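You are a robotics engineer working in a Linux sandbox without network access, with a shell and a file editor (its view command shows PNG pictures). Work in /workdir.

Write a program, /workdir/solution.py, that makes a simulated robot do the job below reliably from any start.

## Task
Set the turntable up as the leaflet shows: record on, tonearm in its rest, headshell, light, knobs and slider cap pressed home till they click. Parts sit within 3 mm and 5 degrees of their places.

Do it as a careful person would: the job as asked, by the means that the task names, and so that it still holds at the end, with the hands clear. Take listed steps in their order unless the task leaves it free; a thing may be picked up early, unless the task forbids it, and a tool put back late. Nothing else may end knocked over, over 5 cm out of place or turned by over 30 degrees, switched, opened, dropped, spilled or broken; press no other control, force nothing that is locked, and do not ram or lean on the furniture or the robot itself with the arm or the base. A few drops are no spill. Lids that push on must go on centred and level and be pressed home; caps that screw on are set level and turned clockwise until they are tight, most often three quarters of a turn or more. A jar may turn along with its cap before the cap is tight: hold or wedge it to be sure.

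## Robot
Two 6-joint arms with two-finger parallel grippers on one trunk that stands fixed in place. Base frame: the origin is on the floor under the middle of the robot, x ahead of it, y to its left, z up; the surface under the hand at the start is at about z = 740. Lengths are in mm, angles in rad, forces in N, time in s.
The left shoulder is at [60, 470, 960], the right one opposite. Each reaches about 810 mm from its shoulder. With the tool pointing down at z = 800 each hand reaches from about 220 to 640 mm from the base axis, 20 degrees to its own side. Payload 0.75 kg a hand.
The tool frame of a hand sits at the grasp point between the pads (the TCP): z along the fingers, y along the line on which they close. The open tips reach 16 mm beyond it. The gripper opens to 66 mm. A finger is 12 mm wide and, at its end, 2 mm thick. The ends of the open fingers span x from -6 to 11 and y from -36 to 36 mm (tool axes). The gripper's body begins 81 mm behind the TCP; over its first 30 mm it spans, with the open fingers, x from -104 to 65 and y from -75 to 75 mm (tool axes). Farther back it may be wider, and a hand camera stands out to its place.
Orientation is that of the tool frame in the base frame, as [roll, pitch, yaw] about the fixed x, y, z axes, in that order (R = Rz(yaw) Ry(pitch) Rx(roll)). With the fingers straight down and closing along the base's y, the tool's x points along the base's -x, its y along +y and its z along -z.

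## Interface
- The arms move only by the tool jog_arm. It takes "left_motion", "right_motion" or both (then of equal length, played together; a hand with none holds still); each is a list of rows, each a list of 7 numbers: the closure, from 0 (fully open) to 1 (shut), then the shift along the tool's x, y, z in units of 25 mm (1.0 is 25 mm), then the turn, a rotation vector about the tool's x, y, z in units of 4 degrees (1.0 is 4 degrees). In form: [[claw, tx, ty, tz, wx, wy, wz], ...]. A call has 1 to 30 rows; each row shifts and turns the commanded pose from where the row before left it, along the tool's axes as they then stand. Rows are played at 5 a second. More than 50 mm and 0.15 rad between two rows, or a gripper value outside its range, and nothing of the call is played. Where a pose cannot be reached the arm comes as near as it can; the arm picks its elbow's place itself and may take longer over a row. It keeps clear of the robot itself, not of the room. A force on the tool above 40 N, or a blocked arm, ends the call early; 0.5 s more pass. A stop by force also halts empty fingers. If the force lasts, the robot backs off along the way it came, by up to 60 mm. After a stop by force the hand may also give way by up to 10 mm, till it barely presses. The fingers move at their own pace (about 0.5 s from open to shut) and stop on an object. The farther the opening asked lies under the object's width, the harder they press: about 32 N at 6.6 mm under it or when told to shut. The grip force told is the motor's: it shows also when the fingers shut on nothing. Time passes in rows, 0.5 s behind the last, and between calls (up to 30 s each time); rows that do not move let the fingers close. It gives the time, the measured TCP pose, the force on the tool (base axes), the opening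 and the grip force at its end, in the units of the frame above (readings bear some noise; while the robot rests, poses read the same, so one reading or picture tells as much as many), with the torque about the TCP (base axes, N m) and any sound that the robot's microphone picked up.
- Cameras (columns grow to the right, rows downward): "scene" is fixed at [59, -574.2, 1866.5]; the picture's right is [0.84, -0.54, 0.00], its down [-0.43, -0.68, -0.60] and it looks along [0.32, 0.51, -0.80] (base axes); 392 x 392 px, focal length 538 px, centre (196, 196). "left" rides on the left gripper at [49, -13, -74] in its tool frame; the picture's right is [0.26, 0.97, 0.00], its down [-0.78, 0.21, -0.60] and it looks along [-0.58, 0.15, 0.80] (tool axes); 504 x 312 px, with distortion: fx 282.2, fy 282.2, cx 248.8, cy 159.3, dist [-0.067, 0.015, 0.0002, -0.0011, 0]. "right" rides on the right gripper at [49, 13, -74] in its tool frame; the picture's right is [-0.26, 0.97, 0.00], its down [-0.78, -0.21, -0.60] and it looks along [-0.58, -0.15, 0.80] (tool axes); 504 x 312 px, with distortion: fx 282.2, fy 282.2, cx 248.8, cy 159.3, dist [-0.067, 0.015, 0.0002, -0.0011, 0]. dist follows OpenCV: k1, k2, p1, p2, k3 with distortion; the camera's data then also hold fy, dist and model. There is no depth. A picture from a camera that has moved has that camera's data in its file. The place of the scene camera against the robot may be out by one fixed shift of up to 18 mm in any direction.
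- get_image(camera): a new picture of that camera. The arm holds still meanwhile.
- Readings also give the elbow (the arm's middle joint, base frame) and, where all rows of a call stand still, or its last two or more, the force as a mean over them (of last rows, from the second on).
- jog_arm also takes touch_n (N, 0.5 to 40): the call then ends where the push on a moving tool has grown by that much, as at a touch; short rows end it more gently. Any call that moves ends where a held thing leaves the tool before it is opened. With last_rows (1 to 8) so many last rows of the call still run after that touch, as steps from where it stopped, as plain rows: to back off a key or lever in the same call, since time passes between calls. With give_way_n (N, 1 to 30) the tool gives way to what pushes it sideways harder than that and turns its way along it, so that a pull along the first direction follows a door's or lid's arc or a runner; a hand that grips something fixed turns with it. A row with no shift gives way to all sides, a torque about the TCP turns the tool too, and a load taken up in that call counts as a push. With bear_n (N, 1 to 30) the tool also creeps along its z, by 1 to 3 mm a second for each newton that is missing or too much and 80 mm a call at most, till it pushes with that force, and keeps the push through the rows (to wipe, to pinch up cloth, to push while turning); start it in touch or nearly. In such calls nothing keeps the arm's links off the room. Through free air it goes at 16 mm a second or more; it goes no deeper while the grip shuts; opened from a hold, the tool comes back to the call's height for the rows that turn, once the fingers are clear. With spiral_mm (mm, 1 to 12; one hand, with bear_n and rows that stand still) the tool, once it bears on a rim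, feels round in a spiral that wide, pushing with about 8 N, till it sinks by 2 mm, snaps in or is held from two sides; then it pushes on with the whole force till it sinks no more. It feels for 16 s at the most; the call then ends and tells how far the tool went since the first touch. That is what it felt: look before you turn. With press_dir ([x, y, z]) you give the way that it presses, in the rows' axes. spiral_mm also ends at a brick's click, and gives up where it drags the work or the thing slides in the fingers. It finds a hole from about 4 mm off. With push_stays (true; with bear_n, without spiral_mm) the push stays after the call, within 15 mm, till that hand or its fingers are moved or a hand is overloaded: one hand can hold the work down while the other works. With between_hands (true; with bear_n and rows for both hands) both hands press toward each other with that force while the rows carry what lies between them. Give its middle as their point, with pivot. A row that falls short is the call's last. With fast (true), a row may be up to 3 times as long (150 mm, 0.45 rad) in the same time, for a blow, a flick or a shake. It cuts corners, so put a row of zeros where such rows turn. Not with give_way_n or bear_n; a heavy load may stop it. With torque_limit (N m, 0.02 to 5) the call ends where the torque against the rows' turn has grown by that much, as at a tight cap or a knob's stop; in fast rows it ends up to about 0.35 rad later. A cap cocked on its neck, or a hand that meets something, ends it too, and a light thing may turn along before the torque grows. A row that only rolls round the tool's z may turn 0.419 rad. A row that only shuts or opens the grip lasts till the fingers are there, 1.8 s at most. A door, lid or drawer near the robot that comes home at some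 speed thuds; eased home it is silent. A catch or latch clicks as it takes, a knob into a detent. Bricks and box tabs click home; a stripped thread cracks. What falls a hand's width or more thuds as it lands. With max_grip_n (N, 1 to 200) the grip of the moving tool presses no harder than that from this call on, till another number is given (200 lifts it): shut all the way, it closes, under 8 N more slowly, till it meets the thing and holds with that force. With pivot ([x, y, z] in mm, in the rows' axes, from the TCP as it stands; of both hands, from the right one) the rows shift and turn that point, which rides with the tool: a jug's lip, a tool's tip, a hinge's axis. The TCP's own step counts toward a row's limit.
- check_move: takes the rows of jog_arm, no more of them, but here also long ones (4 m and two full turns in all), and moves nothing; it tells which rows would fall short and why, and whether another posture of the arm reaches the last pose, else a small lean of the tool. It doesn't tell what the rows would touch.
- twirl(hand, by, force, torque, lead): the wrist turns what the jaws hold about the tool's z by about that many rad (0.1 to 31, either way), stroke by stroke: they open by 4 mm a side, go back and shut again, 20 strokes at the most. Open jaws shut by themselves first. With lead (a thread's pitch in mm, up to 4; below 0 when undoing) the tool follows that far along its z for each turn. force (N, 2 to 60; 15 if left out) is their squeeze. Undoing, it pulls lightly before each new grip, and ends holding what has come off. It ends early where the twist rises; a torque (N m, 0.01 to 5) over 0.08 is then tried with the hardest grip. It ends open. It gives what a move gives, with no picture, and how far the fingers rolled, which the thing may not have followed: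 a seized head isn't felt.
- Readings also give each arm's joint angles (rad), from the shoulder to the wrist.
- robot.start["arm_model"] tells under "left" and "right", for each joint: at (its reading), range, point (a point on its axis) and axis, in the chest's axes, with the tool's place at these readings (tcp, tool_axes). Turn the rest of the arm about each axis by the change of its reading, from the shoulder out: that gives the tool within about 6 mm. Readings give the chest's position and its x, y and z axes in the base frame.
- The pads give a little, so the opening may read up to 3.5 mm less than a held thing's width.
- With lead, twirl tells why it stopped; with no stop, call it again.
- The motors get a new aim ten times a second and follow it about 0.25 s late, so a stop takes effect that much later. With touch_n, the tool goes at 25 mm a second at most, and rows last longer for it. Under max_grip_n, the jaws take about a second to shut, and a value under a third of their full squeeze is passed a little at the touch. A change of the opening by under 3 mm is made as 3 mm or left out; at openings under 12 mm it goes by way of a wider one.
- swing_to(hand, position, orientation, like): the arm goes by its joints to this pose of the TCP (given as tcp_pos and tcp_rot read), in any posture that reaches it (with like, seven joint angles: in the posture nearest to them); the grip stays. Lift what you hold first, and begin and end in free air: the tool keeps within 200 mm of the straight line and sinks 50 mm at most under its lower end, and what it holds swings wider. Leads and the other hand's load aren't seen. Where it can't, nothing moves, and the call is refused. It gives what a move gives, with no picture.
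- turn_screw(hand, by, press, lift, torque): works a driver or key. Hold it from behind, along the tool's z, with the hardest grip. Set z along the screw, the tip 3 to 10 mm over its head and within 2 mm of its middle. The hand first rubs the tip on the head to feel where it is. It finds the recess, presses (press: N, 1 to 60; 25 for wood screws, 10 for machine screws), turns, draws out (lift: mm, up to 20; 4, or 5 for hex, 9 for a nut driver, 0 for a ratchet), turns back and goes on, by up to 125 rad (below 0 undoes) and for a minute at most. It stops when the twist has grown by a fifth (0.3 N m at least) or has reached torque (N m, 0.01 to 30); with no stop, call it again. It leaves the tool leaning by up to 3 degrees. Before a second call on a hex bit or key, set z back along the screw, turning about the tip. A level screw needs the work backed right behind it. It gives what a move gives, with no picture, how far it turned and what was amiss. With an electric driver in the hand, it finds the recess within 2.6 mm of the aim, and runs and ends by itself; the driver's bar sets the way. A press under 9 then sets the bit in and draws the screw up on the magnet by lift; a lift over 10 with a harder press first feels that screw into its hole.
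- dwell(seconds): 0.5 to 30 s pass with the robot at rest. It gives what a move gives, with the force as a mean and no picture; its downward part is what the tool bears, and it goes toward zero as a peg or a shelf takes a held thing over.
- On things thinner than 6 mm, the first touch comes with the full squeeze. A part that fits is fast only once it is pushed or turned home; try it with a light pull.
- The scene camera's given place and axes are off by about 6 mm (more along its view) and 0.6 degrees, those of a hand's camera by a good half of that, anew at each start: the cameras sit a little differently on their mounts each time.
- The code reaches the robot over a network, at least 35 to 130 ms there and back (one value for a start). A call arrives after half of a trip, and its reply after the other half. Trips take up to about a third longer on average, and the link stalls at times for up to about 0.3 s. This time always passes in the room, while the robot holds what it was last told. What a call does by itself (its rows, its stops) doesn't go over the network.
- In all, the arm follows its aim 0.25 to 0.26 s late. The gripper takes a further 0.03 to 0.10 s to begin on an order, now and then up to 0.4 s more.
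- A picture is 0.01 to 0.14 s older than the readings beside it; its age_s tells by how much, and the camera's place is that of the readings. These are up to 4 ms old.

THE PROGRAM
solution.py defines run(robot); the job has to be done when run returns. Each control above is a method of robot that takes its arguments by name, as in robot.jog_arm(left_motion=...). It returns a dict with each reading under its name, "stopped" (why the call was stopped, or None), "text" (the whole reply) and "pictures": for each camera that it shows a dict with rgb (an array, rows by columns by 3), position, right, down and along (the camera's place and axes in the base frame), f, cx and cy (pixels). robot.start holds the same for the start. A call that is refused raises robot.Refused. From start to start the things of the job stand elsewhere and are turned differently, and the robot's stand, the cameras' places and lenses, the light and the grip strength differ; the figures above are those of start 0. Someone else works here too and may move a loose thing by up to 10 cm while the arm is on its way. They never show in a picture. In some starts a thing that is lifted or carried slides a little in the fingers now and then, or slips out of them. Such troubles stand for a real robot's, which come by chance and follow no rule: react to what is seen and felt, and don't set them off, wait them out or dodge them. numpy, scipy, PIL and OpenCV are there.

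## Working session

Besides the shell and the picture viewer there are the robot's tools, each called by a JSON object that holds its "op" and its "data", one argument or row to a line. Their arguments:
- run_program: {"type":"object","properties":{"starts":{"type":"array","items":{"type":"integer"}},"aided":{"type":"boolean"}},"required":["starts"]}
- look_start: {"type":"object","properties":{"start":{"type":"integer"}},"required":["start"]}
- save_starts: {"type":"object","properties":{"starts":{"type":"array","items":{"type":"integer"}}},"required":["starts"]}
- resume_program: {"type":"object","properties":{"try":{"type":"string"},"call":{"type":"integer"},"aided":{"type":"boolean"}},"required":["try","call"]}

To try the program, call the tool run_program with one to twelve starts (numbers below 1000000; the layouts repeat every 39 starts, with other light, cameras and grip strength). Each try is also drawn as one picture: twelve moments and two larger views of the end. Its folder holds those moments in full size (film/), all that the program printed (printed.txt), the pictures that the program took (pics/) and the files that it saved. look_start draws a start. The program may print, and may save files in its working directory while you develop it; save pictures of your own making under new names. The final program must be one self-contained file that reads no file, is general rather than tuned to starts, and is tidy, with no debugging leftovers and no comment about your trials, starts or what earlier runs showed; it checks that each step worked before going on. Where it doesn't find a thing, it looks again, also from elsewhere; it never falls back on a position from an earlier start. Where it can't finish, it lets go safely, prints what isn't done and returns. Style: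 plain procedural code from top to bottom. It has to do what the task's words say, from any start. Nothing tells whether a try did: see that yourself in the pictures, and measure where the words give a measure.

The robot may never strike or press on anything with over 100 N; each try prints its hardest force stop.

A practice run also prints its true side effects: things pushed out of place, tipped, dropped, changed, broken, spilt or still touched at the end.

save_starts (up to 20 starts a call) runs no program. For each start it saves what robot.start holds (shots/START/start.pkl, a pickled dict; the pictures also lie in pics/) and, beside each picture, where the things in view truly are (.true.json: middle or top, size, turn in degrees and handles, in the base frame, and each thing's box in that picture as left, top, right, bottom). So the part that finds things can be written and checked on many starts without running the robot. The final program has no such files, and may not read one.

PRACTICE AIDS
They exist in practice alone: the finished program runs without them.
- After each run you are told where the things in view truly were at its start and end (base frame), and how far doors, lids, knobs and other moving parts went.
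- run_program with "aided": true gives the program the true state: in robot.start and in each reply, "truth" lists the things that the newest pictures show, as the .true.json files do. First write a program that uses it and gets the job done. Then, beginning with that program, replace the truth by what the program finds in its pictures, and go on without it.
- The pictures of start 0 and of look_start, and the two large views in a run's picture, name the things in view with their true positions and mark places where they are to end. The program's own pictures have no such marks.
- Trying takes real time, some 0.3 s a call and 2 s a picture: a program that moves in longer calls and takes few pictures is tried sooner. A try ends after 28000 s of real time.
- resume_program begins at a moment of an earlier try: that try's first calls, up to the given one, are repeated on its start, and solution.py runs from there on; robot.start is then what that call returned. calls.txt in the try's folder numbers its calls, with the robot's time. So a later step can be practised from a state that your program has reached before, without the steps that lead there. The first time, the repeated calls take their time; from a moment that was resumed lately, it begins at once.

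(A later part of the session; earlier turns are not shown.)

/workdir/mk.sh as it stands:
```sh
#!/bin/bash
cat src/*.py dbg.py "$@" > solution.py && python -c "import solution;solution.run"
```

{"op": "run_program", "data": {
  "starts": [339,340,341,342,343,344,345,346,347,348,349,350],
  "aided": false
}}

```text
start 339: the program ran to its end; ended at 1036 s after 618 calls; force stops 0; side effects: none; picture: runs/064_start339/film.png
truly, at the start (base frame, mm): turntable base middle [405.0, -25.0, 780.0], turned -88.0 degrees; spindle hub middle [245.0, 94.0, 761.0], turned 88.0 degrees; platter middle [314.0, 288.0, 747.0], turned 84.0 degrees; slipmat middle [449.0, 256.0, 832.0], turned -85.0 degrees; single adapter middle [229.0, -46.0, 748.0], turned 59.0 degrees; vinyl record middle [507.0, 260.0, 835.0], turned -85.0 degrees; tonearm middle [430.0, -248.0, 753.0], turned -93.0 degrees; counterweight middle [445.0, -337.0, 770.0], turned -105.0 degrees; headshell middle [232.0, -221.0, 749.0], turned -72.0 degrees; target light middle [562.0, -57.0, 747.0], turned -153.0 degrees; red knob middle [316.0, -385.0, 749.0], turned 139.0 degrees; yellow knob middle [215.0, -147.0, 749.0], turned -6.0 degrees; blue knob middle [376.0, -340.0, 749.0], turned 156.0 degrees; slider cap middle [569.0, -286.0, 747.0], turned -164.0 degrees; parts block middle [469.0, -343.0, 750.0], turned -105.0 degrees; record rack middle [478.0, 258.0, 760.0], turned -85.0 degrees
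truly, at the end (base frame, mm): turntable base middle [404.0, -25.0, 780.0], turned -88.0 degrees; spindle hub middle [414.0, 39.0, 808.0], turned -121.0 degrees; single adapter middle [414.0, 39.0, 817.0], turned -18.0 degrees; vinyl record middle [414.0, 40.0, 810.0], turned 32.0 degrees; tonearm middle [431.0, -82.0, 810.0], turned -89.0 degrees; counterweight middle [484.0, -81.0, 816.0], turned 91.0 degrees; headshell middle [338.0, -84.0, 812.0], turned -88.0 degrees; target light middle [321.0, -32.0, 813.0], turned -94.0 degrees; red knob middle [480.0, -149.0, 797.0], turned 21.0 degrees; yellow knob middle [430.0, -150.0, 797.0], turned -142.0 degrees; blue knob middle [380.0, -152.0, 797.0], turned 29.0 degrees; slider cap middle [328.0, -154.0, 796.0], turned -88.0 degrees
The turntable is set up.

start 340: the program ran to its end; ended at 1033 s after 638 calls; force stops 0; side effects: none; picture: runs/064_start340/film.png
truly, at the start (base frame, mm): turntable base middle [429.0, 24.0, 780.0], turned -84.0 degrees; spindle hub middle [238.0, 132.0, 761.0], turned -66.0 degrees; platter middle [277.0, 416.0, 747.0], turned 107.0 degrees; slipmat middle [422.0, 331.0, 832.0], turned -98.0 degrees; single adapter middle [219.0, -34.0, 748.0], turned -91.0 degrees; vinyl record middle [480.0, 323.0, 835.0], turned -98.0 degrees; tonearm middle [455.0, -187.0, 753.0], turned -88.0 degrees; counterweight middle [437.0, -318.0, 770.0], turned -69.0 degrees; headshell middle [305.0, -190.0, 749.0], turned -85.0 degrees; target light middle [386.0, -231.0, 747.0], turned -8.0 degrees; red knob middle [239.0, -167.0, 749.0], turned -141.0 degrees; yellow knob middle [317.0, -324.0, 749.0], turned 1.0 degrees; blue knob middle [287.0, -277.0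, 749.0], turned 116.0 degrees; slider cap middle [453.0, -405.0, 747.0], turned 16.0 degrees; record rack middle [452.0, 327.0, 760.0], turned -98.0 degrees; parts block middle [460.0, -308.0, 750.0], turned -69.0 degrees
truly, at the end (base frame, mm): turntable base middle [414.0, 69.0, 780.0], turned -84.0 degrees; single adapter middle [419.0, 135.0, 817.0], turned -106.0 degrees; vinyl record middle [419.0, 135.0, 810.0], turned 25.0 degrees; tonearm middle [445.0, 14.0, 810.0], turned -83.0 degrees; counterweight middle [497.0, 20.0, 816.0], turned 97.0 degrees; headshell middle [352.0, 4.0, 812.0], turned -84.0 degrees; target light middle [331.0, 57.0, 813.0], turned -105.0 degrees; red knob middle [499.0, -48.0, 797.0], turned 66.0 degrees; yellow knob middle [449.0, -54.0, 797.0], turned -103.0 degrees; blue knob middle [399.0, -59.0, 797.0], turned 13.0 degrees; slider cap middle [347.0, -64.0, 796.0], turned -85.0 degrees
The turntable is set up.

start 341: the program ran to its end; ended at 1129 s after 677 calls; force stops 0; side effects: none; picture: runs/064_start341/film.png
truly, at the start (base frame, mm): turntable base middle [519.0, -30.0, 780.0], turned -84.0 degrees; spindle hub middle [373.0, 211.0, 761.0], turned 178.0 degrees; platter middle [380.0, 358.0, 747.0], turned 75.0 degrees; slipmat middle [571.0, 288.0, 832.0], turned -90.0 degrees; single adapter middle [309.0, 17.0, 748.0], turned -111.0 degrees; vinyl record middle [629.0, 288.0, 835.0], turned -90.0 degrees; tonearm middle [532.0, -264.0, 753.0], turned -92.0 degrees; counterweight middle [551.0, -365.0, 770.0], turned -88.0 degrees; headshell middle [348.0, -154.0, 749.0], turned -93.0 degrees; target light middle [299.0, -291.0, 747.0], turned 81.0 degrees; red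 knob middle [481.0, -320.0, 749.0], turned 151.0 degrees; yellow knob middle [337.0, -87.0, 749.0], turned -173.0 degrees; blue knob middle [344.0, -285.0, 749.0], turned -57.0 degrees; slider cap middle [679.0, -190.0, 747.0], turned -92.0 degrees; parts block middle [576.0, -364.0, 750.0], turned -88.0 degrees; record rack middle [601.0, 288.0, 760.0], turned -90.0 degrees
truly, at the end (base frame, mm): turntable base middle [518.0, -31.0, 780.0], turned -84.0 degrees; spindle hub middle [523.0, 34.0, 808.0], turned 61.0 degrees; platter middle [523.0, 34.0, 799.0], turned -113.0 degrees; single adapter middle [523.0, 34.0, 817.0], turned -149.0 degrees; vinyl record middle [522.0, 35.0, 810.0], turned 13.0 degrees; tonearm middle [548.0, -86.0, 810.0], turned -84.0 degrees; counterweight middle [600.0, -81.0, 816.0], turned -84.0 degrees; headshell middle [456.0, -96.0, 811.0], turned -84.0 degrees; target light middle [434.0, -43.0, 813.0], turned -153.0 degrees; red knob middle [602.0, -149.0, 797.0], turned -123.0 degrees; yellow knob middle [552.0, -154.0, 797.0], turned 173.0 degrees; blue knob middle [502.0, -159.0, 797.0], turned 87.0 degrees; slider cap middle [451.0, -164.0, 796.0], turned -84.0 degrees
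The turntable is set up.

start 342: the program ran to its end; ended at 1146 s after 693 calls; force stops 1, the hardest at 40 N; side effects: none; picture: runs/064_start342/film.png
truly, at the start (base frame, mm): turntable base middle [609.0, -44.0, 780.0], turned -87.0 degrees; spindle hub middle [369.0, -131.0, 761.0], turned 7.0 degrees; platter middle [448.0, 265.0, 747.0], turned 118.0 degrees; slipmat middle [612.0, 287.0, 832.0], turned -96.0 degrees; single adapter middle [428.0, 91.0, 748.0], turned -7.0 degrees; vinyl record middle [670.0, 281.0, 835.0], turned -96.0 degrees; tonearm middle [600.0, -247.0, 753.0], turned -89.0 degrees; counterweight middle [548.0, -379.0, 770.0], turned -51.0 degrees; headshell middle [438.0, -210.0, 749.0], turned -117.0 degrees; target light middle [462.0, -281.0, 747.0], turned 62.0 degrees; red knob middle [748.0, -281.0, 749.0], turned -36.0 degrees; yellow knob middle [366.0, -342.0, 749.0], turned -159.0 degrees; blue knob middle [355.0, 56.0, 749.0], turned 140.0 degrees; slider cap middle [361.0, -269.0, 747.0], turned -139.0 degrees; parts block middle [567.0, -362.0, 750.0], turned -51.0 degrees
truly, at the end (base frame, mm): turntable base middle [582.0, -64.0, 780.0], turned -81.0 degrees; spindle hub middle [585.0, 1.0, 808.0], turned 54.0 degrees; single adapter middle [585.0, 1.0, 817.0], turned 48.0 degrees; vinyl record middle [585.0, 2.0, 810.0], turned -97.0 degrees; tonearm middle [616.0, -117.0, 810.0], turned -81.0 degrees; counterweight middle [667.0, -109.0, 816.0], turned -81.0 degrees; headshell middle [524.0, -132.0, 812.0], turned -81.0 degrees; target light middle [500.0, -80.0, 813.0], turned -170.0 degrees; red knob middle [672.0, -177.0, 797.0], turned -7.0 degrees; yellow knob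 middle [623.0, -185.0, 797.0], turned 63.0 degrees; blue knob middle [574.0, -193.0, 797.0], turned 110.0 degrees; slider cap middle [522.0, -200.0, 796.0], turned -81.0 degrees
The turntable is set up.

start 343: the program ran to its end; ended at 1047 s after 628 calls; force stops 0; side effects: none; picture: runs/064_start343/film.png
truly, at the start (base frame, mm): turntable base middle [493.0, 10.0, 780.0], turned -96.0 degrees; spindle hub middle [315.0, 117.0, 761.0], turned -106.0 degrees; platter middle [341.0, 371.0, 747.0], turned -3.0 degrees; slipmat middle [535.0, 290.0, 832.0], turned -85.0 degrees; single adapter middle [280.0, -230.0, 748.0], turned -170.0 degrees; vinyl record middle [593.0, 295.0, 835.0], turned -85.0 degrees; tonearm middle [495.0, -190.0, 753.0], turned -90.0 degrees; counterweight middle [568.0, -266.0, 770.0], turned -78.0 degrees; headshell middle [289.0, -130.0, 749.0], turned -92.0 degrees; target light middle [311.0, -364.0, 747.0], turned -16.0 degrees; red knob middle [434.0, -319.0, 749.0], turned -1.0 degrees; yellow knob middle [317.0, 192.0, 749.0], turned 22.0 degrees; blue knob middle [305.0, 45.0, 749.0], turned -101.0 degrees; slider cap middle [389.0, -270.0, 747.0], turned -130.0 degrees; record rack middle [564.0, 293.0, 760.0], turned -85.0 degrees
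truly, at the end (base frame, mm): turntable base middle [492.0, 10.0, 780.0], turned -96.0 degrees; spindle hub middle [511.0, 72.0, 808.0], turned -175.0 degrees; platter middle [510.0, 72.0, 799.0], turned -128.0 degrees; single adapter middle [511.0, 73.0, 817.0], turned -8.0 degrees; vinyl record middle [510.0, 73.0, 810.0], turned 29.0 degrees; tonearm middle [511.0, -50.0, 810.0], turned -95.0 degrees; counterweight middle [565.0, -55.0, 816.0], turned -95.0 degrees; headshell middle [419.0, -41.0, 812.0], turned -95.0 degrees; target light middle [408.0, 14.0, 813.0], turned -89.0 degrees; yellow knob middle [501.0, -118.0, 797.0], turned 47.0 degrees; blue knob middle [452.0, -113.0, 797.0], turned -117.0 degrees; slider cap middle [400.0, -107.0, 796.0], turned -95.0 degrees
The turntable is set up.

start 344: the program ran to its end; ended at 1006 s after 606 calls; force stops 0; side effects: none; picture: runs/064_start344/film.png
truly, at the start (base frame, mm): turntable base middle [451.0, 11.0, 780.0], turned -89.0 degrees; spindle hub middle [280.0, 145.0, 761.0], turned 117.0 degrees; platter middle [364.0, 354.0, 747.0], turned 171.0 degrees; slipmat middle [512.0, 309.0, 832.0], turned -107.0 degrees; single adapter middle [294.0, 42.0, 748.0], turned 124.0 degrees; vinyl record middle [568.0, 291.0, 835.0], turned -107.0 degrees; tonearm middle [481.0, -197.0, 753.0], turned -96.0 degrees; counterweight middle [470.0, -270.0, 770.0], turned -92.0 degrees; headshell middle [281.0, -161.0, 749.0], turned -93.0 degrees; target light middle [351.0, -261.0, 747.0], turned -167.0 degrees; red knob middle [237.0, 49.0, 749.0], turned 172.0 degrees; yellow knob middle [280.0, -292.0, 749.0], turned 28.0 degrees; slider cap middle [326.0, -200.0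, 747.0], turned 76.0 degrees; parts block middle [495.0, -270.0, 750.0], turned -92.0 degrees; leaflet middle [730.0, -37.0, 873.0], turned -77.0 degrees
truly, at the end (base frame, mm): turntable base middle [451.0, 11.0, 780.0], turned -89.0 degrees; spindle hub middle [462.0, 75.0, 808.0], turned 9.0 degrees; single adapter middle [462.0, 75.0, 817.0], turned 114.0 degrees; vinyl record middle [461.0, 76.0, 810.0], turned 40.0 degrees; tonearm middle [476.0, -47.0, 810.0], turned -89.0 degrees; counterweight middle [529.0, -46.0, 816.0], turned 91.0 degrees; headshell middle [383.0, -48.0, 812.0], turned -89.0 degrees; target light middle [367.0, 6.0, 813.0], turned -109.0 degrees; red knob middle [524.0, -114.0, 797.0], turned 102.0 degrees; yellow knob middle [474.0, -115.0, 797.0], turned -100.0 degrees; blue knob middle [424.0, -115.0, 797.0], turned -129.0 degrees; slider cap middle [372.0, -116.0, 796.0], turned -90.0 degrees
The turntable is set up.

start 345: the program ran to its end; ended at 1169 s after 689 calls; force stops 0; side effects: none; picture: runs/064_start345/film.png
truly, at the start (base frame, mm): turntable base middle [582.0, -45.0, 780.0], turned -92.0 degrees; spindle hub middle [463.0, 171.0, 761.0], turned 110.0 degrees; platter middle [460.0, 337.0, 747.0], turned 89.0 degrees; slipmat middle [590.0, 280.0, 832.0], turned -99.0 degrees; single adapter middle [406.0, -23.0, 748.0], turned 51.0 degrees; vinyl record middle [647.0, 271.0, 835.0], turned -99.0 degrees; tonearm middle [601.0, -251.0, 753.0], turned -91.0 degrees; counterweight middle [598.0, -331.0, 770.0], turned -80.0 degrees; headshell middle [456.0, -293.0, 749.0], turned -105.0 degrees; target light middle [506.0, -360.0, 747.0], turned -91.0 degrees; red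 knob middle [365.0, -343.0, 749.0], turned -169.0 degrees; yellow knob middle [437.0, -85.0, 749.0], turned 160.0 degrees; blue knob middle [362.0, 142.0, 749.0], turned -4.0 degrees; slider cap middle [616.0, -406.0, 747.0], turned 107.0 degrees; parts block middle [623.0, -325.0, 750.0], turned -80.0 degrees
truly, at the end (base frame, mm): turntable base middle [581.0, -45.0, 780.0], turned -92.0 degrees; platter middle [595.0, 19.0, 799.0], turned -11.0 degrees; single adapter middle [595.0, 19.0, 817.0], turned 100.0 degrees; vinyl record middle [595.0, 20.0, 810.0], turned -65.0 degrees; tonearm middle [605.0, -103.0, 810.0], turned -92.0 degrees; counterweight middle [657.0, -105.0, 816.0], turned -92.0 degrees; headshell middle [511.0, -100.0, 812.0], turned -93.0 degrees; target light middle [498.0, -46.0, 813.0], turned 154.0 degrees; red knob middle [650.0, -173.0, 797.0], turned 81.0 degrees; yellow knob middle [600.0, -171.0, 797.0], turned 178.0 degrees; blue knob middle [550.0, -170.0, 797.0], turned 4.0 degrees; slider cap middle [498.0, -168.0, 796.0], turned -91.0 degrees
The turntable is set up.

start 346: the program ran to its end; ended at 1020 s after 625 calls; force stops 0; side effects: none; picture: runs/064_start346/film.png
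truly, at the start (base frame, mm): turntable base middle [409.0, 17.0, 780.0], turned -96.0 degrees; spindle hub middle [217.0, 132.0, 761.0], turned -94.0 degrees; platter middle [287.0, 290.0, 747.0], turned -83.0 degrees; slipmat middle [503.0, 296.0, 832.0], turned -94.0 degrees; single adapter middle [203.0, -48.0, 748.0], turned -88.0 degrees; vinyl record middle [561.0, 292.0, 835.0], turned -94.0 degrees; tonearm middle [429.0, -189.0, 753.0], turned -94.0 degrees; counterweight middle [371.0, -258.0, 770.0], turned -91.0 degrees; headshell middle [271.0, -198.0, 749.0], turned -97.0 degrees; target light middle [378.0, -329.0, 747.0], turned 121.0 degrees; red knob middle [209.0, -119.0, 749.0], turned 122.0 degrees; yellow knob middle [252.0, -257.0, 749.0], turned 51.0 degrees; blue knob middle [238.0, 51.0, 749.0], turned 85.0 degrees; slider cap middle [565.0, -265.0, 747.0], turned -84.0 degrees; parts block middle [396.0, -257.0, 750.0], turned -91.0 degrees; leaflet middle [712.0, -54.0, 873.0], turned -97.0 degrees
truly, at the end (base frame, mm): turntable base middle [409.0, 17.0, 780.0], turned -96.0 degrees; spindle hub middle [427.0, 79.0, 808.0], turned 42.0 degrees; platter middle [427.0, 79.0, 799.0], turned 137.0 degrees; single adapter middle [427.0, 79.0, 817.0], turned 16.0 degrees; vinyl record middle [426.0, 80.0, 810.0], turned 23.0 degrees; tonearm middle [428.0, -44.0, 810.0], turned -95.0 degrees; counterweight middle [480.0, -49.0, 816.0], turned 85.0 degrees; headshell middle [335.0, -35.0, 812.0], turned -95.0 degrees; target light middle [325.0, 21.0, 813.0], turned -115.0 degrees; red knob middle [468.0, -116.0, 797.0], turned -5.0 degrees; yellow knob middle [418.0, -111.0, 797.0], turned -95.0 degrees; blue knob middle [368.0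, -106.0, 797.0], turned 159.0 degrees; slider cap middle [317.0, -101.0, 796.0], turned -97.0 degrees
The turntable is set up.

start 347: the program ran to its end; ended at 686 s after 394 calls; force stops 0; side effects: none; picture: runs/064_start347/film.png
truly, at the start (base frame, mm): turntable base middle [560.0, 56.0, 780.0], turned -90.0 degrees; spindle hub middle [365.0, 231.0, 761.0], turned 176.0 degrees; platter middle [448.0, 366.0, 747.0], turned 80.0 degrees; slipmat middle [616.0, 376.0, 832.0], turned -105.0 degrees; single adapter middle [393.0, 110.0, 748.0], turned -61.0 degrees; vinyl record middle [672.0, 360.0, 835.0], turned -105.0 degrees; tonearm middle [556.0, -184.0, 753.0], turned -88.0 degrees; counterweight middle [558.0, -274.0, 770.0], turned -79.0 degrees; headshell middle [407.0, -159.0, 749.0], turned -85.0 degrees; target light middle [406.0, -93.0, 747.0], turned -135.0 degrees; red knob middle [344.0, -142.0, 749.0], turned 43.0 degrees; yellow knob middle [405.0, 0.0, 749.0], turned 66.0 degrees; blue knob middle [448.0, -249.0, 749.0], turned 28.0 degrees; slider cap middle [695.0, -137.0, 747.0], turned 39.0 degrees; parts block middle [582.0, -268.0, 750.0], turned -79.0 degrees
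truly, at the end (base frame, mm): turntable base middle [608.0, 73.0, 780.0], turned -90.0 degrees; spindle hub middle [620.0, 137.0, 808.0], turned 15.0 degrees; platter middle [620.0, 137.0, 799.0], turned 118.0 degrees; single adapter middle [620.0, 138.0, 817.0], turned -6.0 degrees; vinyl record middle [620.0, 138.0, 810.0], turned 91.0 degrees; tonearm middle [632.0, 15.0, 810.0], turned -91.0 degrees; counterweight middle [558.0, -274.0, 770.0], turned -79.0 degrees; headshell middle [407.0, -159.0, 749.0], turned -85.0 degrees; target light middle [406.0, -93.0, 747.0], turned -135.0 degrees; red knob middle [344.0, -142.0, 749.0], turned 43.0 degrees; yellow knob middle [405.0, 0.0, 749.0], turned 66.0 degrees; blue knob middle [448.0, -249.0, 749.0], turned 28.0 degrees; slider cap middle [695.0, -137.0, 747.0], turned 39.0 degrees
Stopped: no headway with the counterweight (there is no way to bring the counterweight to its place)
Not done: counterweight, headshell, red knob, yellow knob, blue knob, cap, light

start 348: the program ran to its end; ended at 1087 s after 667 calls; force stops 0; side effects: none; picture: runs/064_start348/film.png
truly, at the start (base frame, mm): turntable base middle [535.0, -20.0, 780.0], turned -89.0 degrees; spindle hub middle [365.0, 142.0, 761.0], turned -146.0 degrees; platter middle [419.0, 277.0, 747.0], turned -86.0 degrees; slipmat middle [593.0, 265.0, 832.0], turned -99.0 degrees; single adapter middle [356.0, 17.0, 748.0], turned -154.0 degrees; vinyl record middle [650.0, 255.0, 835.0], turned -99.0 degrees; tonearm middle [570.0, -254.0, 753.0], turned -83.0 degrees; counterweight middle [499.0, -331.0, 770.0], turned -86.0 degrees; headshell middle [428.0, -245.0, 749.0], turned -76.0 degrees; target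 light middle [733.0, -277.0, 747.0], turned -40.0 degrees; red knob middle [419.0, -319.0, 749.0], turned 83.0 degrees; yellow knob middle [357.0, -52.0, 749.0], turned -155.0 degrees; blue knob middle [305.0, 42.0, 749.0], turned 4.0 degrees; slider cap middle [699.0, -377.0, 747.0], turned 128.0 degrees; record rack middle [622.0, 260.0, 760.0], turned -99.0 degrees
truly, at the end (base frame, mm): turntable base middle [535.0, -20.0, 780.0], turned -89.0 degrees; spindle hub middle [545.0, 44.0, 808.0], turned -78.0 degrees; single adapter middle [545.0, 44.0, 817.0], turned -126.0 degrees; vinyl record middle [545.0, 44.0, 810.0], turned 10.0 degrees; tonearm middle [560.0, -78.0, 810.0], turned -89.0 degrees; counterweight middle [614.0, -77.0, 816.0], turned 91.0 degrees; headshell middle [467.0, -79.0, 812.0], turned -89.0 degrees; target light middle [451.0, -25.0, 813.0], turned 173.0 degrees; red knob middle [609.0, -145.0, 797.0], turned -28.0 degrees; yellow knob middle [559.0, -146.0, 797.0], turned -176.0 degrees; blue knob middle [509.0, -147.0, 797.0], turned -27.0 degrees; slider cap middle [457.0, -147.0, 796.0], turned -89.0 degrees
The turntable is set up.

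start 349: the program ran to its end; ended at 1048 s after 620 calls; force stops 0; side effects: none; picture: runs/064_start349/film.png
truly, at the start (base frame, mm): turntable base middle [470.0, 117.0, 780.0], turned -84.0 degrees; spindle hub middle [289.0, 253.0, 761.0], turned -102.0 degrees; platter middle [311.0, 435.0, 747.0], turned -92.0 degrees; slipmat middle [487.0, 431.0, 832.0], turned -104.0 degrees; single adapter middle [284.0, 152.0, 748.0], turned 147.0 degrees; vinyl record middle [543.0, 417.0, 835.0], turned -104.0 degrees; tonearm middle [495.0, -90.0, 753.0], turned -90.0 degrees; counterweight middle [522.0, -187.0, 770.0], turned -94.0 degrees; headshell middle [332.0, -89.0, 749.0], turned -96.0 degrees; target light middle [609.0, -81.0, 747.0], turned 178.0 degrees; red knob middle [290.0, 23.0, 749.0], turned -12.0 degrees; yellow knob middle [307.0, 312.0, 749.0], turned 86.0 degrees; blue knob middle [265.0, -74.0, 749.0], turned 109.0 degrees; slider cap middle [409.0, -251.0, 747.0], turned 169.0 degrees; record rack middle [516.0, 424.0, 760.0], turned -104.0 degrees; parts block middle [547.0, -188.0, 750.0], turned -94.0 degrees
truly, at the end (base frame, mm): turntable base middle [469.0, 116.0, 780.0], turned -84.0 degrees; spindle hub middle [475.0, 181.0, 808.0], turned 114.0 degrees; platter middle [474.0, 181.0, 799.0], turned -43.0 degrees; single adapter middle [474.0, 181.0, 817.0], turned -47.0 degrees; vinyl record middle [474.0, 181.0, 810.0], turned 36.0 degrees; tonearm middle [499.0, 61.0, 810.0], turned -84.0 degrees; counterweight middle [552.0, 66.0, 816.0], turned -84.0 degrees; headshell middle [406.0, 52.0, 812.0], turned -85.0 degrees; target light middle [385.0, 104.0, 813.0], turned -147.0 degrees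; red knob middle [553.0, -3.0, 797.0], turned -76.0 degrees; yellow knob middle [503.0, -7.0, 797.0], turned -58.0 degrees; blue knob middle [453.0, -12.0, 797.0], turned 174.0 degrees; slider cap middle [401.0, -17.0, 796.0], turned -85.0 degrees
The turntable is set up.

start 350: the program ran to its end; ended at 1130 s after 657 calls; force stops 0; side effects: none; picture: runs/064_start350/film.png
truly, at the start (base frame, mm): turntable base middle [546.0, 123.0, 780.0], turned -98.0 degrees; spindle hub middle [350.0, 265.0, 761.0], turned -160.0 degrees; platter middle [383.0, 442.0, 747.0], turned -17.0 degrees; slipmat middle [580.0, 410.0, 832.0], turned -96.0 degrees; single adapter middle [346.0, 135.0, 748.0], turned -63.0 degrees; vinyl record middle [638.0, 404.0, 835.0], turned -96.0 degrees; tonearm middle [537.0, -128.0, 753.0], turned -91.0 degrees; counterweight middle [544.0, -227.0, 770.0], turned -61.0 degrees; headshell middle [308.0, -1.0, 749.0], turned -103.0 degrees; target light middle [675.0, -142.0, 747.0], turned -161.0 degrees; red knob middle [382.0, -81.0, 749.0], turned -149.0 degrees; yellow knob middle [370.0, 7.0, 749.0], turned 113.0 degrees; blue knob middle [374.0, -125.0, 749.0], turned -3.0 degrees; slider cap middle [469.0, -169.0, 747.0], turned 81.0 degrees; parts block middle [566.0, -214.0, 750.0], turned -61.0 degrees
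truly, at the end (base frame, mm): turntable base middle [545.0, 123.0, 780.0], turned -98.0 degrees; spindle hub middle [566.0, 184.0, 808.0], turned 73.0 degrees; single adapter middle [566.0, 185.0, 817.0], turned -131.0 degrees; vinyl record middle [565.0, 185.0, 810.0], turned -130.0 degrees; tonearm middle [562.0, 62.0, 810.0], turned -98.0 degrees; counterweight middle [614.0, 54.0, 816.0], turned 82.0 degrees; headshell middle [470.0, 76.0, 812.0], turned -98.0 degrees; target light middle [461.0, 130.0, 813.0], turned -105.0 degrees; red knob middle [598.0, -12.0, 797.0], turned -108.0 degrees; yellow knob middle [549.0, -5.0, 797.0], turned 125.0 degrees; blue knob middle [499.0, 2.0, 797.0], turned 47.0 degrees; slider cap middle [448.0, 9.0, 796.0], turned -100.0 degrees
The turntable is set up.
```

```bash
cd /workdir; cat meas.py; ls e*.txt | tail -3; head -3 $(ls e*.txt | tail -1) | cut -c1-400; cat dbg.py; ls runs/064_start347 runs/063_start337; ls -d runs/*_start{35,74,113,152,230,269,308}
```

```text
import sys,numpy as np
sys.path.insert(0,'.')
import solution as S
S.describe_parts()
nom={'rec':(-64,12),'ada':(-64,12),'light':(4,-84),'red':(126,72),'yel':(126,22),'blue':(126,-28),'cap':(126,-80),'cw':None,'hs':None,'ta':None}
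for k,n in (('cw','counterweight'),('hs','headshell'),('ta','tonearm')):
    P=S.apply(S.PARTS[n].seat,S.SHAPES[n]['points']); nom[k]=((P.min(0)+P.max(0))/2)[:2]
nom['hs'][0]=58
Z={'rec':810,'ada':817,'light':812.5,'red':797,'yel':797,'blue':797,'cap':796,'cw':816,'hs':811.6,'ta':810}
print({k:np.round(v,1) for k,v in nom.items()})
for l in open(sys.argv[1]):
    w=l.split()
    if not w: continue
    b=np.array([float(x) for x in w[1].split(',')]);c,s=np.cos(np.radians(b[2])),np.sin(np.radians(b[2]))
    out={}
    for it in w[2:]:
        k,v=it.split('=');v=np.array([float(x) for x in v.split(',')])
        d=v[:2]-b[:2];p=np.array([c*d[0]+s*d[1],-s*d[0]+c*d[1]])
        out[k]=(np.r_[p-nom[k],v[2]-Z[k]], ((v[3]-b[2]+90)%180-90) if len(v)>3 else 0)
    print(w[0],' '.join('%s %.1f%s'%(k,np.linalg.norm(e),'/%d°'%t if t else '') for k,(e,t) in out.items()))
e50.txt
e51.txt
e53.txt
293 417,128,-89 ada=429,192,817 rec=428,193,810 ta=443,71,810,-89 cw=496,71,816 hs=350,70,812,-89 light=334,123,813 red=491,3,797 yel=441,2,797 blue=391,2,797 cap=339,1,796,-90
294 499,19,-88 ada=509,84,817 rec=509,84,810 ta=526,-38,810,-88 cw=578,-36,816 hs=433,-41,812,-88 red=575,-104,797 yel=525,-106,797 blue=475,-107,797 cap=423,-109,796,-89
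296 430,30,-93 ada=445,94,817 rec=445,95,810 ta=452,-29,810,-92 cw=505,-31,816 hs=359,-26,812,-91 light=346,31,813 red=496,-99,797 yel=446,-97,797 blue=396,-94,797 cap=344,-92,796,-94

# ================= development aids
import pickle, time
QUIET=[0];LAST=[];STOP=[];LOG=[];TRUTH={}
_print=print
def print(*a):
    with open('log.txt','a') as f: _print(*a,file=f)
np.set_printoptions(precision=2,suppress=True,linewidth=200)
def fmt(x):
    if isinstance(x,np.ndarray): return '['+' '.join('%.1f'%(v*(57.3 if len(x)==6 and i>2 and fmt.rad else 1)) for i,v in enumerate(x))+']'
    return '%.1f'%x if isinstance(x,float) else str(x)
def trace(tag,view=None,found=None,**k):
    head='%4d %4.0f '%(JOB.robot.n,JOB.reply['clock'])
    if tag=='part':
        if LAST: true_off(LAST[-1])
        if JOB.part: LAST.append(JOB.part);snap(JOB.part)
        if STOP and JOB.part==STOP[0]: raise SystemExit
        return
    if tag=='crash' and not isinstance(k['why'],Setback):
        import traceback;print('CRASH',traceback.format_exc())
    if tag=='plan':
        lean=lambda T:np.degrees(np.arccos(-T[2,2]))
        print(head+'PLAN %s %.1f'%(k['name'],k['cost']-LEG_COST*len(k['legs'])),'+'.join('%s%s%.0f/%.0f(%s)'%(l.hand[0].upper(),'*'*int(l.start.askew),lean(l.start.tool),lean(l.end.tool),'cam below' if l.end.tool[2,0]<0 else 'cam above') for l in k['legs']));return
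    o=[]
    if QUIET[0] and found is not None and tag!='base': return
    for a,b in k.items(): fmt.rad=a in('miss','change');o.append(a+' '+fmt(b))
    if found is not None: o.insert(0,'v%d support %.2f count %d surprise %.1f'%(view['i'],found['support'],found['count'],found.get('surprise',0)));view.setdefault('fits',[]).append((tag,found))
    print(head+tag,*o)
def snap(label):
    n=JOB.robot.n;print('SNAP',n,label)
    pickle.dump((n,{h:dict(vars(a)) for h,a in ARMS.items()},{k:v for k,v in vars(JOB).items() if k not in('robot','reply')},PLACES,TRUTH),open('snap%d.pkl'%n,'wb'))
def restore(robot,path):
    n,A,J,P,T=pickle.load(open(path,'rb'));robot.n=n;JOB.robot=robot;vars(JOB).update(J);PLACES.update(P);TRUTH.update(T)
    for h,a in A.items(): ARMS[h]=SimpleNamespace(**{'aim_is_sure':True,**a})
    SHAPES['base']=base_shape();SHAPES['hand']=hand_shape();JOB.false_alarms=0;JOB.weight_in_doubt=getattr(JOB,"weight_in_doubt",False);SHAPES.update(bystander_shapes());describe_parts();take_readings(robot.start)
class Spy:
    def __init__(s,r): s.r=r;s.start=r.start;s.Refused=r.Refused;s.n=0;s.note(r.start)
    def note(s,r):
        T=r.get('truth') or [];B=next((t for t in T if t['name']=='turntable base'),TRUTH.get('turntable base'))
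        for t in T:
            old=TRUTH.get(t['name']);mine=[k for k,v in NAMES.items() if v==t['name']]
            if B: t['rel']=rz(-B['yaw'])@np.subtract(t['centre'],B['centre'])
            if old and not (t['name']==NAMES.get(getattr(JOB,'part',None)) and JOB.part in JOB.handled) and not TOWING:
                d=np.subtract(t['centre'],old['centre'])
                if norm(d)>3.5 and not (mine and mine[0] in JOB.seated and 'rel' in old and norm(t['rel']-old['rel'])<3.5): print('     MOVED',s.n,t['name'],d,'turn %.0f'%wrap(t['yaw']-old['yaw']),'tilt',t['tilt'])
            TRUTH[t['name']]=t
    def __getattr__(s,name):
        def f(**k):
            r=getattr(s.r,name)(**k);s.note(r);s.n+=1
            if name=='check_move': return r
            extra=[l for l in r['text'].split('\n') if not l.startswith(('clock','left','right','chest','truth')) and name!='get_image']
            extra=[l for l in extra if 'since the first touch' not in l and 'stops so far' not in l]
            if extra or r['stopped']: print('     call',s.n,name,*[e[:150] for e in extra or [r['stopped']]],r.get('heard',''))
            LOG.append(('call',dict(n=s.n,name=name,args=k,r={a:b for a,b in r.items() if a not in('pictures','text')})))
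            return r
        return f
_mv=make_view
def make_view(hand,picture):
    v=_mv(hand,picture);v['n']=JOB.robot.n;v['i']=sum(t=='view' for t,_ in LOG);v['truth']=dict(TRUTH);v['places']=dict(PLACES);v['cam']=camera_pose(hand)
    for t,o in LOG:
        if t=='view' and 'live' in o and o['i']<v['i']-1: o.pop('live').pop('slopes',None)
    LOG.append(('view',dict({a:b for a,b in v.items() if a!='image'},fits=v.setdefault('fits',[]),live=v)));return v
def save():
    for t,v in LOG:
        if t=='view':
            v.pop('live',None)
    import resource;print('RSS',resource.getrusage(0).ru_maxrss//1000,'CPU %.0f'%time.process_time())
    pickle.dump((LOG,{h:dict(vars(a)) for h,a in ARMS.items()},JOB.sightings,JOB.stands),open('log.pkl','wb'))
NAMES={'hub':'spindle hub','platter':'platter','slipmat':'slipmat','adapter':'single adapter','record':'vinyl record','tonearm':'tonearm','counterweight':'counterweight','headshell':'headshell','red knob':'red knob','yellow knob':'yellow knob','blue knob':'blue knob','cap':'slider cap','light':'target light','rack':'record rack','tray':'parts block','leaflet':'leaflet','base':'turntable base'}
def true_pose(name,t):
    y=t['yaw'];c=np.array(t['centre']);R=rz(y)
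    if name in('base','rack','tray','leaflet'): return pose(R,[c[0],c[1],TABLE])
    if name=='platter': R=rz(y+30)
    if t['tilt']>45:
        if name in('slipmat','record','counterweight'): R=rz(y)@rx(90)
        if name=='cap': R=rz(y+90)@rx(90)@rz(90)
        if name=='light': R=rz(y+90)@rx(90)
    m=SHAPES[name]['middle']*([0,1,1] if name=='headshell' else 1)
    T=pose(R,c-R@m)
    low=apply(T,SHAPES[name]['points'])[:,2].min()
    if abs(low-TABLE)<2: T[2,3]+=TABLE-low
    return T
def true_off(name):
    if NAMES[name] not in TRUTH: return
    B=true_pose('base',TRUTH['turntable base']);t=TRUTH[NAMES[name]];m=SHAPES[name]['middle']*([0,1,1] if name=='headshell' else 1)
    print('     TRUE',name,apply(inv(B),t['centre'])-apply(PARTS[name].seat,m),'tilt',t['tilt'],'yaw %.0f'%wrap(t['yaw']-TRUTH['turntable base']['yaw']))
_run=run
def run(robot):
    robot=Spy(robot)
    try:
        R=open('/workdir/resume.txt').read().split()
        if R:
            restore(robot,'/workdir/runs/%s/snap%s.pkl'%(R[0],R[1]))
            try:
                STOP.extend(list(PARTS)[int(R[2]):][:1]);JOB.part=None;JOB.setbacks=Counter()
                if not isinstance(JOB.towed,dict): JOB.towed={}
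                assemble()
            except (Setback,SystemExit) as e: print('STOPPED',e)
            stand_clear()
        else: _run(robot)
        if TRUTH:
            robot.get_image(camera='scene');print('END')
            for name in JOB.seated: true_off(name)
    finally: save()
_ts=take_stock
def take_stock(v,*a):
    QUIET[0]=1;_ts(v,*a);QUIET[0]=0;v.pop('slopes',None)
_play=play
def play(hand,aims,rest=3,**o):
    arm=ARMS[hand];a,q=arm.aim.copy(),arm.q.copy();r=_play(hand,aims,rest)
    LOG.append(('play',dict(n=JOB.robot.n,hand=hand,a0=a,q0=q,a1=arm.aim.copy(),q1=arm.q.copy(),rows=len(aims),o=o,bias=arm.bias.copy(),force=arm.force)));return r
TOWING=[]
_tow=tow
def tow(*a):
    TOWING.append(1)
    try: _tow(*a)
    finally: TOWING.clear()

def wrap(d): return (d+180)%360-180
_tr=take_readings
def take_readings(reply):
    for hand,arm in ARMS.items(): arm.force=np.array(reply.get(hand+"_mean force",reply[hand+"_ft_force"]))
    JOB.reply=reply
    return _tr(reply)
runs/063_start337:
calls.txt
film
film.png
log.pkl
log.txt
pics
printed.txt
snap115.pkl
snap149.pkl
snap85.pkl
solution.py

runs/064_start347:
calls.txt
film
film.png
pics
printed.txt
solution.py
runs/039_start113
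runs/041_start152
runs/042_start152
runs/043_start152
runs/046_start230
runs/050_start269
runs/054_start308ls: cannot access 'runs/*_start35': No such file or directory
ls: cannot access 'runs/*_start74': No such file or directory
```

View /workdir/runs/064_start347/film.png

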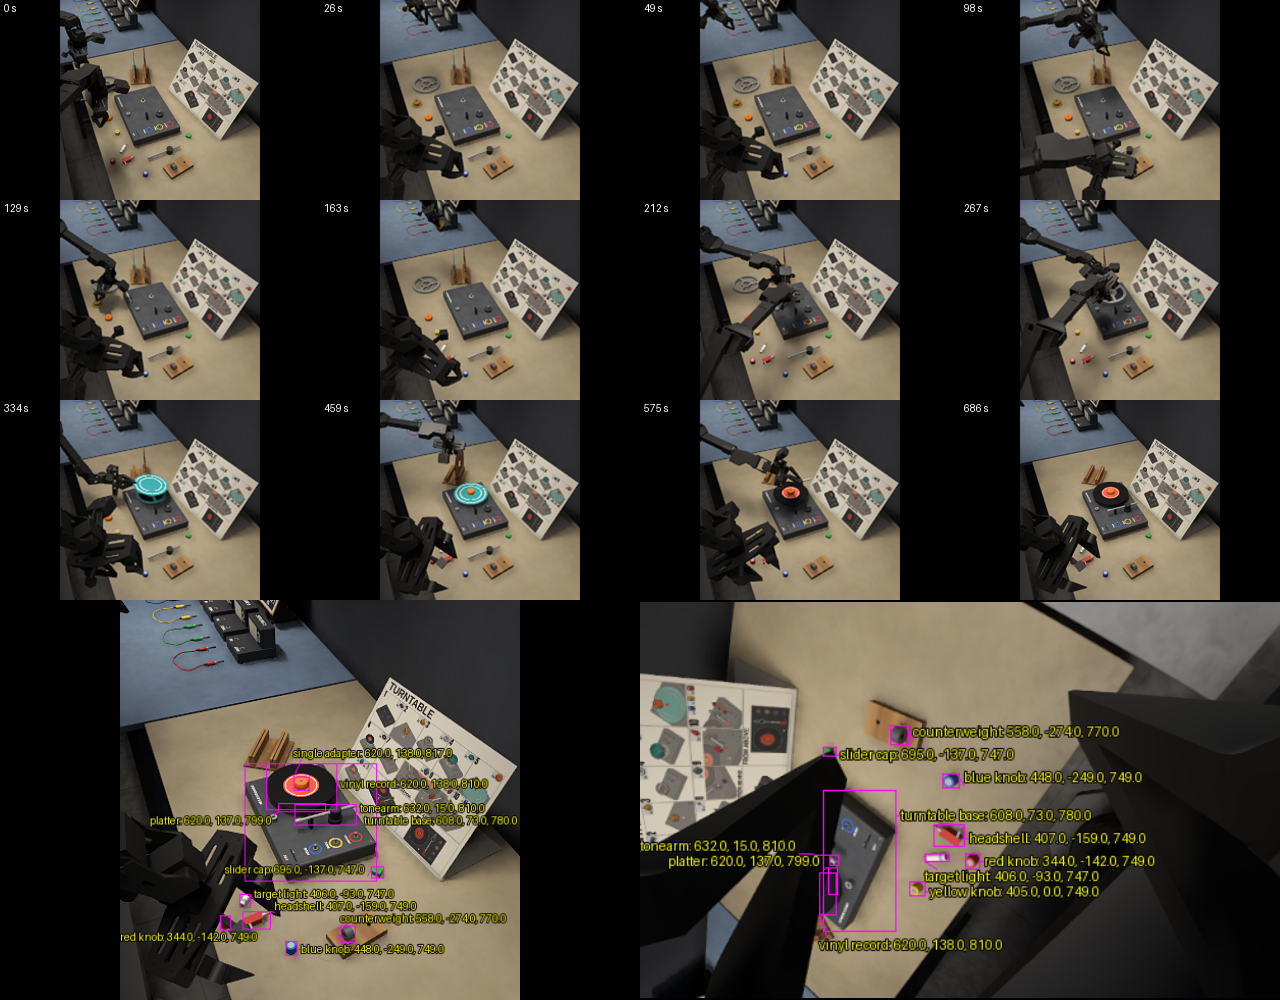

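```bash
cd /workdir; cat > e64.txt <<'E'
339 404,-25,-88 ada=414,39,817 rec=414,40,810 ta=431,-82,810,-89 cw=484,-81,816 hs=338,-84,812,-88 light=321,-32,813 red=480,-149,797 yel=430,-150,797 blue=380,-152,797 cap=328,-154,796,-88
340 414,69,-84 ada=419,135,817 rec=419,135,810 ta=445,14,810,-83 cw=497,20,816 hs=352,4,812,-84 light=331,57,813 red=499,-48,797 yel=449,-54,797 blue=399,-59,797 cap=347,-64,796,-85
341 518,-31,-84 ada=523,34,817 rec=522,35,810 ta=548,-86,810,-84 cw=600,-81,816 hs=456,-96,811,-84 light=434,-43,813 red=602,-149,797 yel=552,-154,797 blue=502,-159,797 cap=451,-164,796,-84
342 582,-64,-81 ada=585,1,817 rec=585,2,810 ta=616,-117,810,-81 cw=667,-109,816 hs=524,-132,812,-81 light=500,-80,813 red=672,-177,797 yel=623,-185,797 blue=574,-193,797 cap=522,-200,796,-81
343 492,10,-96 ada=511,73,817 rec=510,73,810 ta=511,-50,810,-95 cw=565,-55,816 hs=419,-41,812,-95 light=408,14,813 yel=501,-118,797 blue=452,-113,797 cap=400,-107,796,-95
344 451,11,-89 ada=462,75,817 rec=461,76,810 ta=476,-47,810,-89 cw=529,-46,816 hs=383,-48,812,-89 light=367,6,813 red=524,-114,797 yel=474,-115,797 blue=424,-115,797 cap=372,-116,796,-90
345 581,-45,-92 ada=595,19,817 rec=595,20,810 ta=605,-103,810,-92 cw=657,-105,816 hs=511,-100,812,-93 light=498,-46,813 red=650,-173,797 yel=600,-171,797 blue=550,-170,797 cap=498,-168,796,-91
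346 409,17,-96 ada=427,79,817 rec=426,80,810 ta=428,-44,810,-95 cw=480,-49,816 hs=335,-35,812,-95 light=325,21,813 red=468,-116,797 yel=418,-111,797 blue=368,-106,797 cap=317,-101,796,-97
348 535,-20,-89 ada=545,44,817 rec=545,44,810 ta=560,-78,810,-89 cw=614,-77,816 hs=467,-79,812,-89 light=451,-25,813 red=609,-145,797 yel=559,-146,797 blue=509,-147,797 cap=457,-147,796,-89
349 469,116,-84 ada=474,181,817 rec=474,181,810 ta=499,61,810,-84 cw=552,66,816 hs=406,52,812,-85 light=385,104,813 red=553,-3,797 yel=503,-7,797 blue=453,-12,797 cap=401,-17,796,-85
350 545,123,-98 ada=566,185,817 rec=565,185,810 ta=562,62,810,-98 cw=614,54,816 hs=470,76,812,-98 light=461,130,813 red=598,-12,797 yel=549,-5,797 blue=499,2,797 cap=448,9,796,-100
E
python meas.py e64.txt; for r in 046_start230 050_start269 039_start113; do echo $r; grep -E "SNAP|PLAN count|towed" runs/$r/log.txt 2>/dev/null| tr '\n' ';' | cut -c1-700; echo; done; ls *.py | tr '\n' ' '; cat fc.py | head -20
```

```text
{'rec': array([-64,  12]), 'ada': array([-64,  12]), 'light': array([  4, -84]), 'red': array([126,  72]), 'yel': array([126,  22]), 'blue': array([126, -28]), 'cap': array([126, -80]), 'cw': array([58., 78.]), 'hs': array([ 58. , -68.2]), 'ta': array([58. , 24.5])}
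339 ada 0.4 rec 0.7 ta 0.5/-1° cw 0.8 hs 1.4 light 1.0 red 0.7 yel 0.4 blue 0.4 cap 0.5
340 ada 1.1 rec 1.1 ta 0.6/1° cw 0.8 hs 0.5 light 0.9 red 0.8 yel 0.1 blue 0.4 cap 0.9/-1°
341 ada 0.3 rec 1.7 ta 0.4 cw 1.7 hs 0.7 light 1.3 red 0.8 yel 1.1 blue 1.3 cap 0.9
342 ada 1.2 rec 1.5 ta 0.9 cw 1.1 hs 0.5 light 1.2 red 0.8 yel 0.4 blue 0.2 cap 1.2
343 ada 0.7 rec 0.9 ta 0.7/1° cw 1.7 hs 1.0/1° light 0.9 yel 0.5 blue 1.2 cap 0.7/1°
344 ada 0.2 rec 1.2 ta 0.7 cw 1.1 hs 1.0 light 0.7 red 1.2 yel 1.3 blue 1.3 cap 1.3/-1°
345 ada 0.5 rec 1.5 ta 1.7 cw 0.7 hs 0.7/-1° light 1.2 red 1.5 yel 1.6 blue 1.4 cap 1.4/1°
346 ada 0.7 rec 1.7 ta 1.0/1° cw 0.5 hs 1.5/1° light 0.9 red 0.6 yel 0.5 blue 0.6 cap 1.3/-1°
348 ada 0.9 rec 0.9 ta 0.7 cw 0.4 hs 1.0 light 0.7 red 0.3 yel 0.4 blue 0.6 cap 0.4
349 ada 0.3 rec 0.3 ta 0.4 cw 0.8 hs 1.6/-1° light 1.3 red 1.4 yel 1.1 blue 1.3 cap 1.7/-1°
350 ada 0.4 rec 0.8 ta 0.8 cw 0.7 hs 1.2 light 0.9 red 0.8 yel 0.3 blue 0.7 cap 0.4/-2°
046_start230

050_start269

039_start113
SNAP 68 hub;SNAP 108 platter;SNAP 167 slipmat;SNAP 204 adapter;SNAP 237 record;

aided.py an1.py an10.py an11.py an12.py an13.py an14.py an15.py an16.py an17.py an2.py an20.py an21.py an22.py an3.py an4.py an5.py an6.py an7.py an8.py an9.py arm0.py ba.py basem.py bm.py build.py cl.py cwb.py cwb2.py cwb3.py d2.py d3.py d4.py dbg.py dev.py drop.py e1.py e2.py e3.py e4.py e5.py e6.py e7.py ed.py explib.py f1.py f2.py f3.py fakemove.py fc.py final_050.py final_053.py final_054.py final_059.py final_064.py fing.py fm.py fw.py g1.py g2.py g3.py g4.py head.py kin.py lastpics.py m0.py m1.py m2.py m3.py m4.py m5.py m6.py meas.py mem.py new.py p0.py p0s.py p1.py p2.py p3.py p4.py preset.py q1.py q2.py q3.py q4.py q5.py q6.py q7.py rec.py s1.py s10.py s11.py s9.py sheet.py show.py solution.py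 somepics.py summ.py sv.py sv2.py t1.py t2.py t3.py t4.py tmp_a.py tmp_b.py truthmap.py xl.py # noted base is wrong by a random move: what does sight_base say?
import sys,glob,re,pickle,numpy as np,collections,cv2,new as S
from multiprocessing import Pool
def work(d):
    txt=open(d+'/log.txt').read()
    if 'turntable base' in txt.split('SNAP')[1] if txt.count('SNAP')>3 else 1: return []
    snaps=re.findall(r'SNAP (\d+) (.*)',txt);L=pickle.load(open(d+'/log.pkl','rb'))[0];V=[v for t,v in L if t=='view']
    S.SHAPES.update(S.bystander_shapes(), base=S.base_shape(), hand=S.hand_shape());S.describe_parts()
    out=[];rng=np.random.default_rng(len(txt))
    for k in PARTK:
        if k+1>=len(snaps): continue
        n0,part=int(snaps[k][0]),snaps[k][1];n1=int(snaps[k+1][0])
        n,A,J,P,T=pickle.load(open(d+'/snap%d.pkl'%n0,'rb'));vars(S.JOB).update(J);S.JOB.sloped_view=None;S.JOB.false_alarms=0
        for h,a in A.items(): S.ARMS[h]=S.SimpleNamespace(**a)
        S.add_sighting=lambda *a:None;S.add_stand=lambda *a:None
        B=S.JOB.stands[-1];last=[0]
        def fb(view,T,spread,f=FB):
            r=f(view,T,spread);I=r['information'][np.ix_([0,1,5],[0,1,5])]*np.outer([1,1,.01],[1,1,.01]);last[0]=(round(np.linalg.eigvalsh(I)[0],2),round(r['support'],2),r['count']);return r
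        S.fit_base=fb
        vs=[v for v in V if n0<v['n']<n1 and any(t=='base' for t,f in v['fits'])][:2]
```

View /workdir/runs/064_start343/film.png

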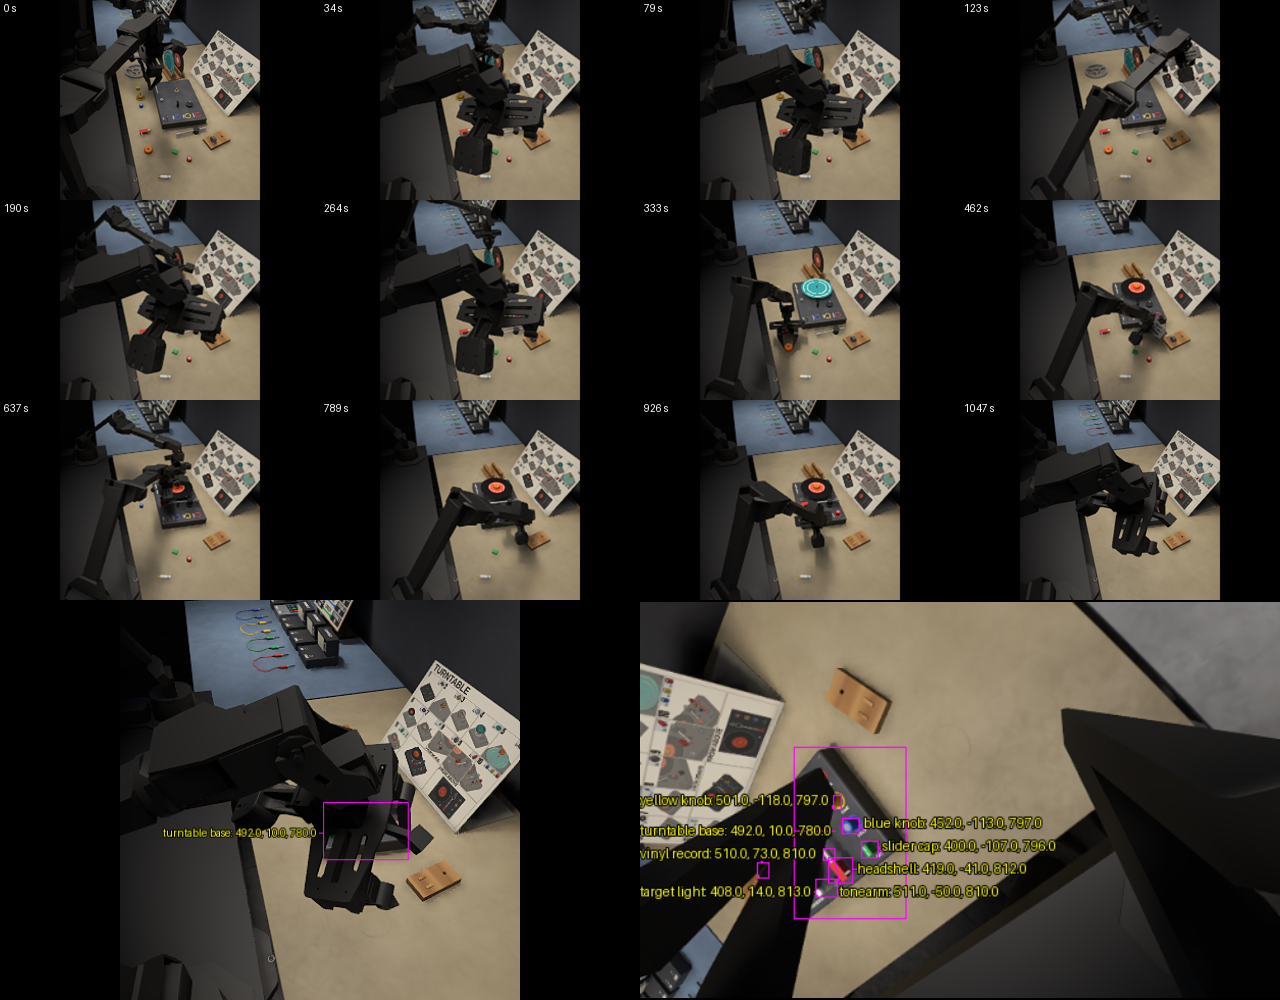

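```bash
cd /workdir; cat somepics.py; ls runs/064_start343/pics/*.png | tail -22 | xargs -n1 basename | tr '\n' ' '; cat resume.txt; ./mk.sh
```

```text
import sys,glob,os
from PIL import Image, ImageDraw
d=glob.glob('runs/%03d_start%s'%(int(sys.argv[1]),sys.argv[2]))[0]
ps=sorted(glob.glob(d+'/pics/*.png'),key=lambda p:int(os.path.basename(p).split('_')[0]))
if len(sys.argv)==3: print(' '.join(os.path.basename(p)[:-4] for p in ps[-45:])); sys.exit()
ps=[p for p in ps if str(int(os.path.basename(p).split('_')[0])) in sys.argv[3:]]
W,H,n=504,312,3
im=Image.new('RGB',(W*n,H*((len(ps)+n-1)//n)))
for k,p in enumerate(ps):
    im.paste(Image.open(p).convert('RGB').resize((W,H)),(k%n*W,k//n*H)); ImageDraw.Draw(im).text((k%n*W+3,k//n*H+3),os.path.basename(p),fill=(255,255,0))
im.save('v/a.png')
533_right.png 537_right.png 539_right.png 559_right.png 563_right.png 566_right.png 570_right.png 580_right.png 588_right.png 590_right.png 608_right.png 612_right.png 615_right.png 619_right.png 626_right.png 633_right.png 638_left.png 648_left.png 649_right.png 671_right.png 676_right.png 679_right.png 
```

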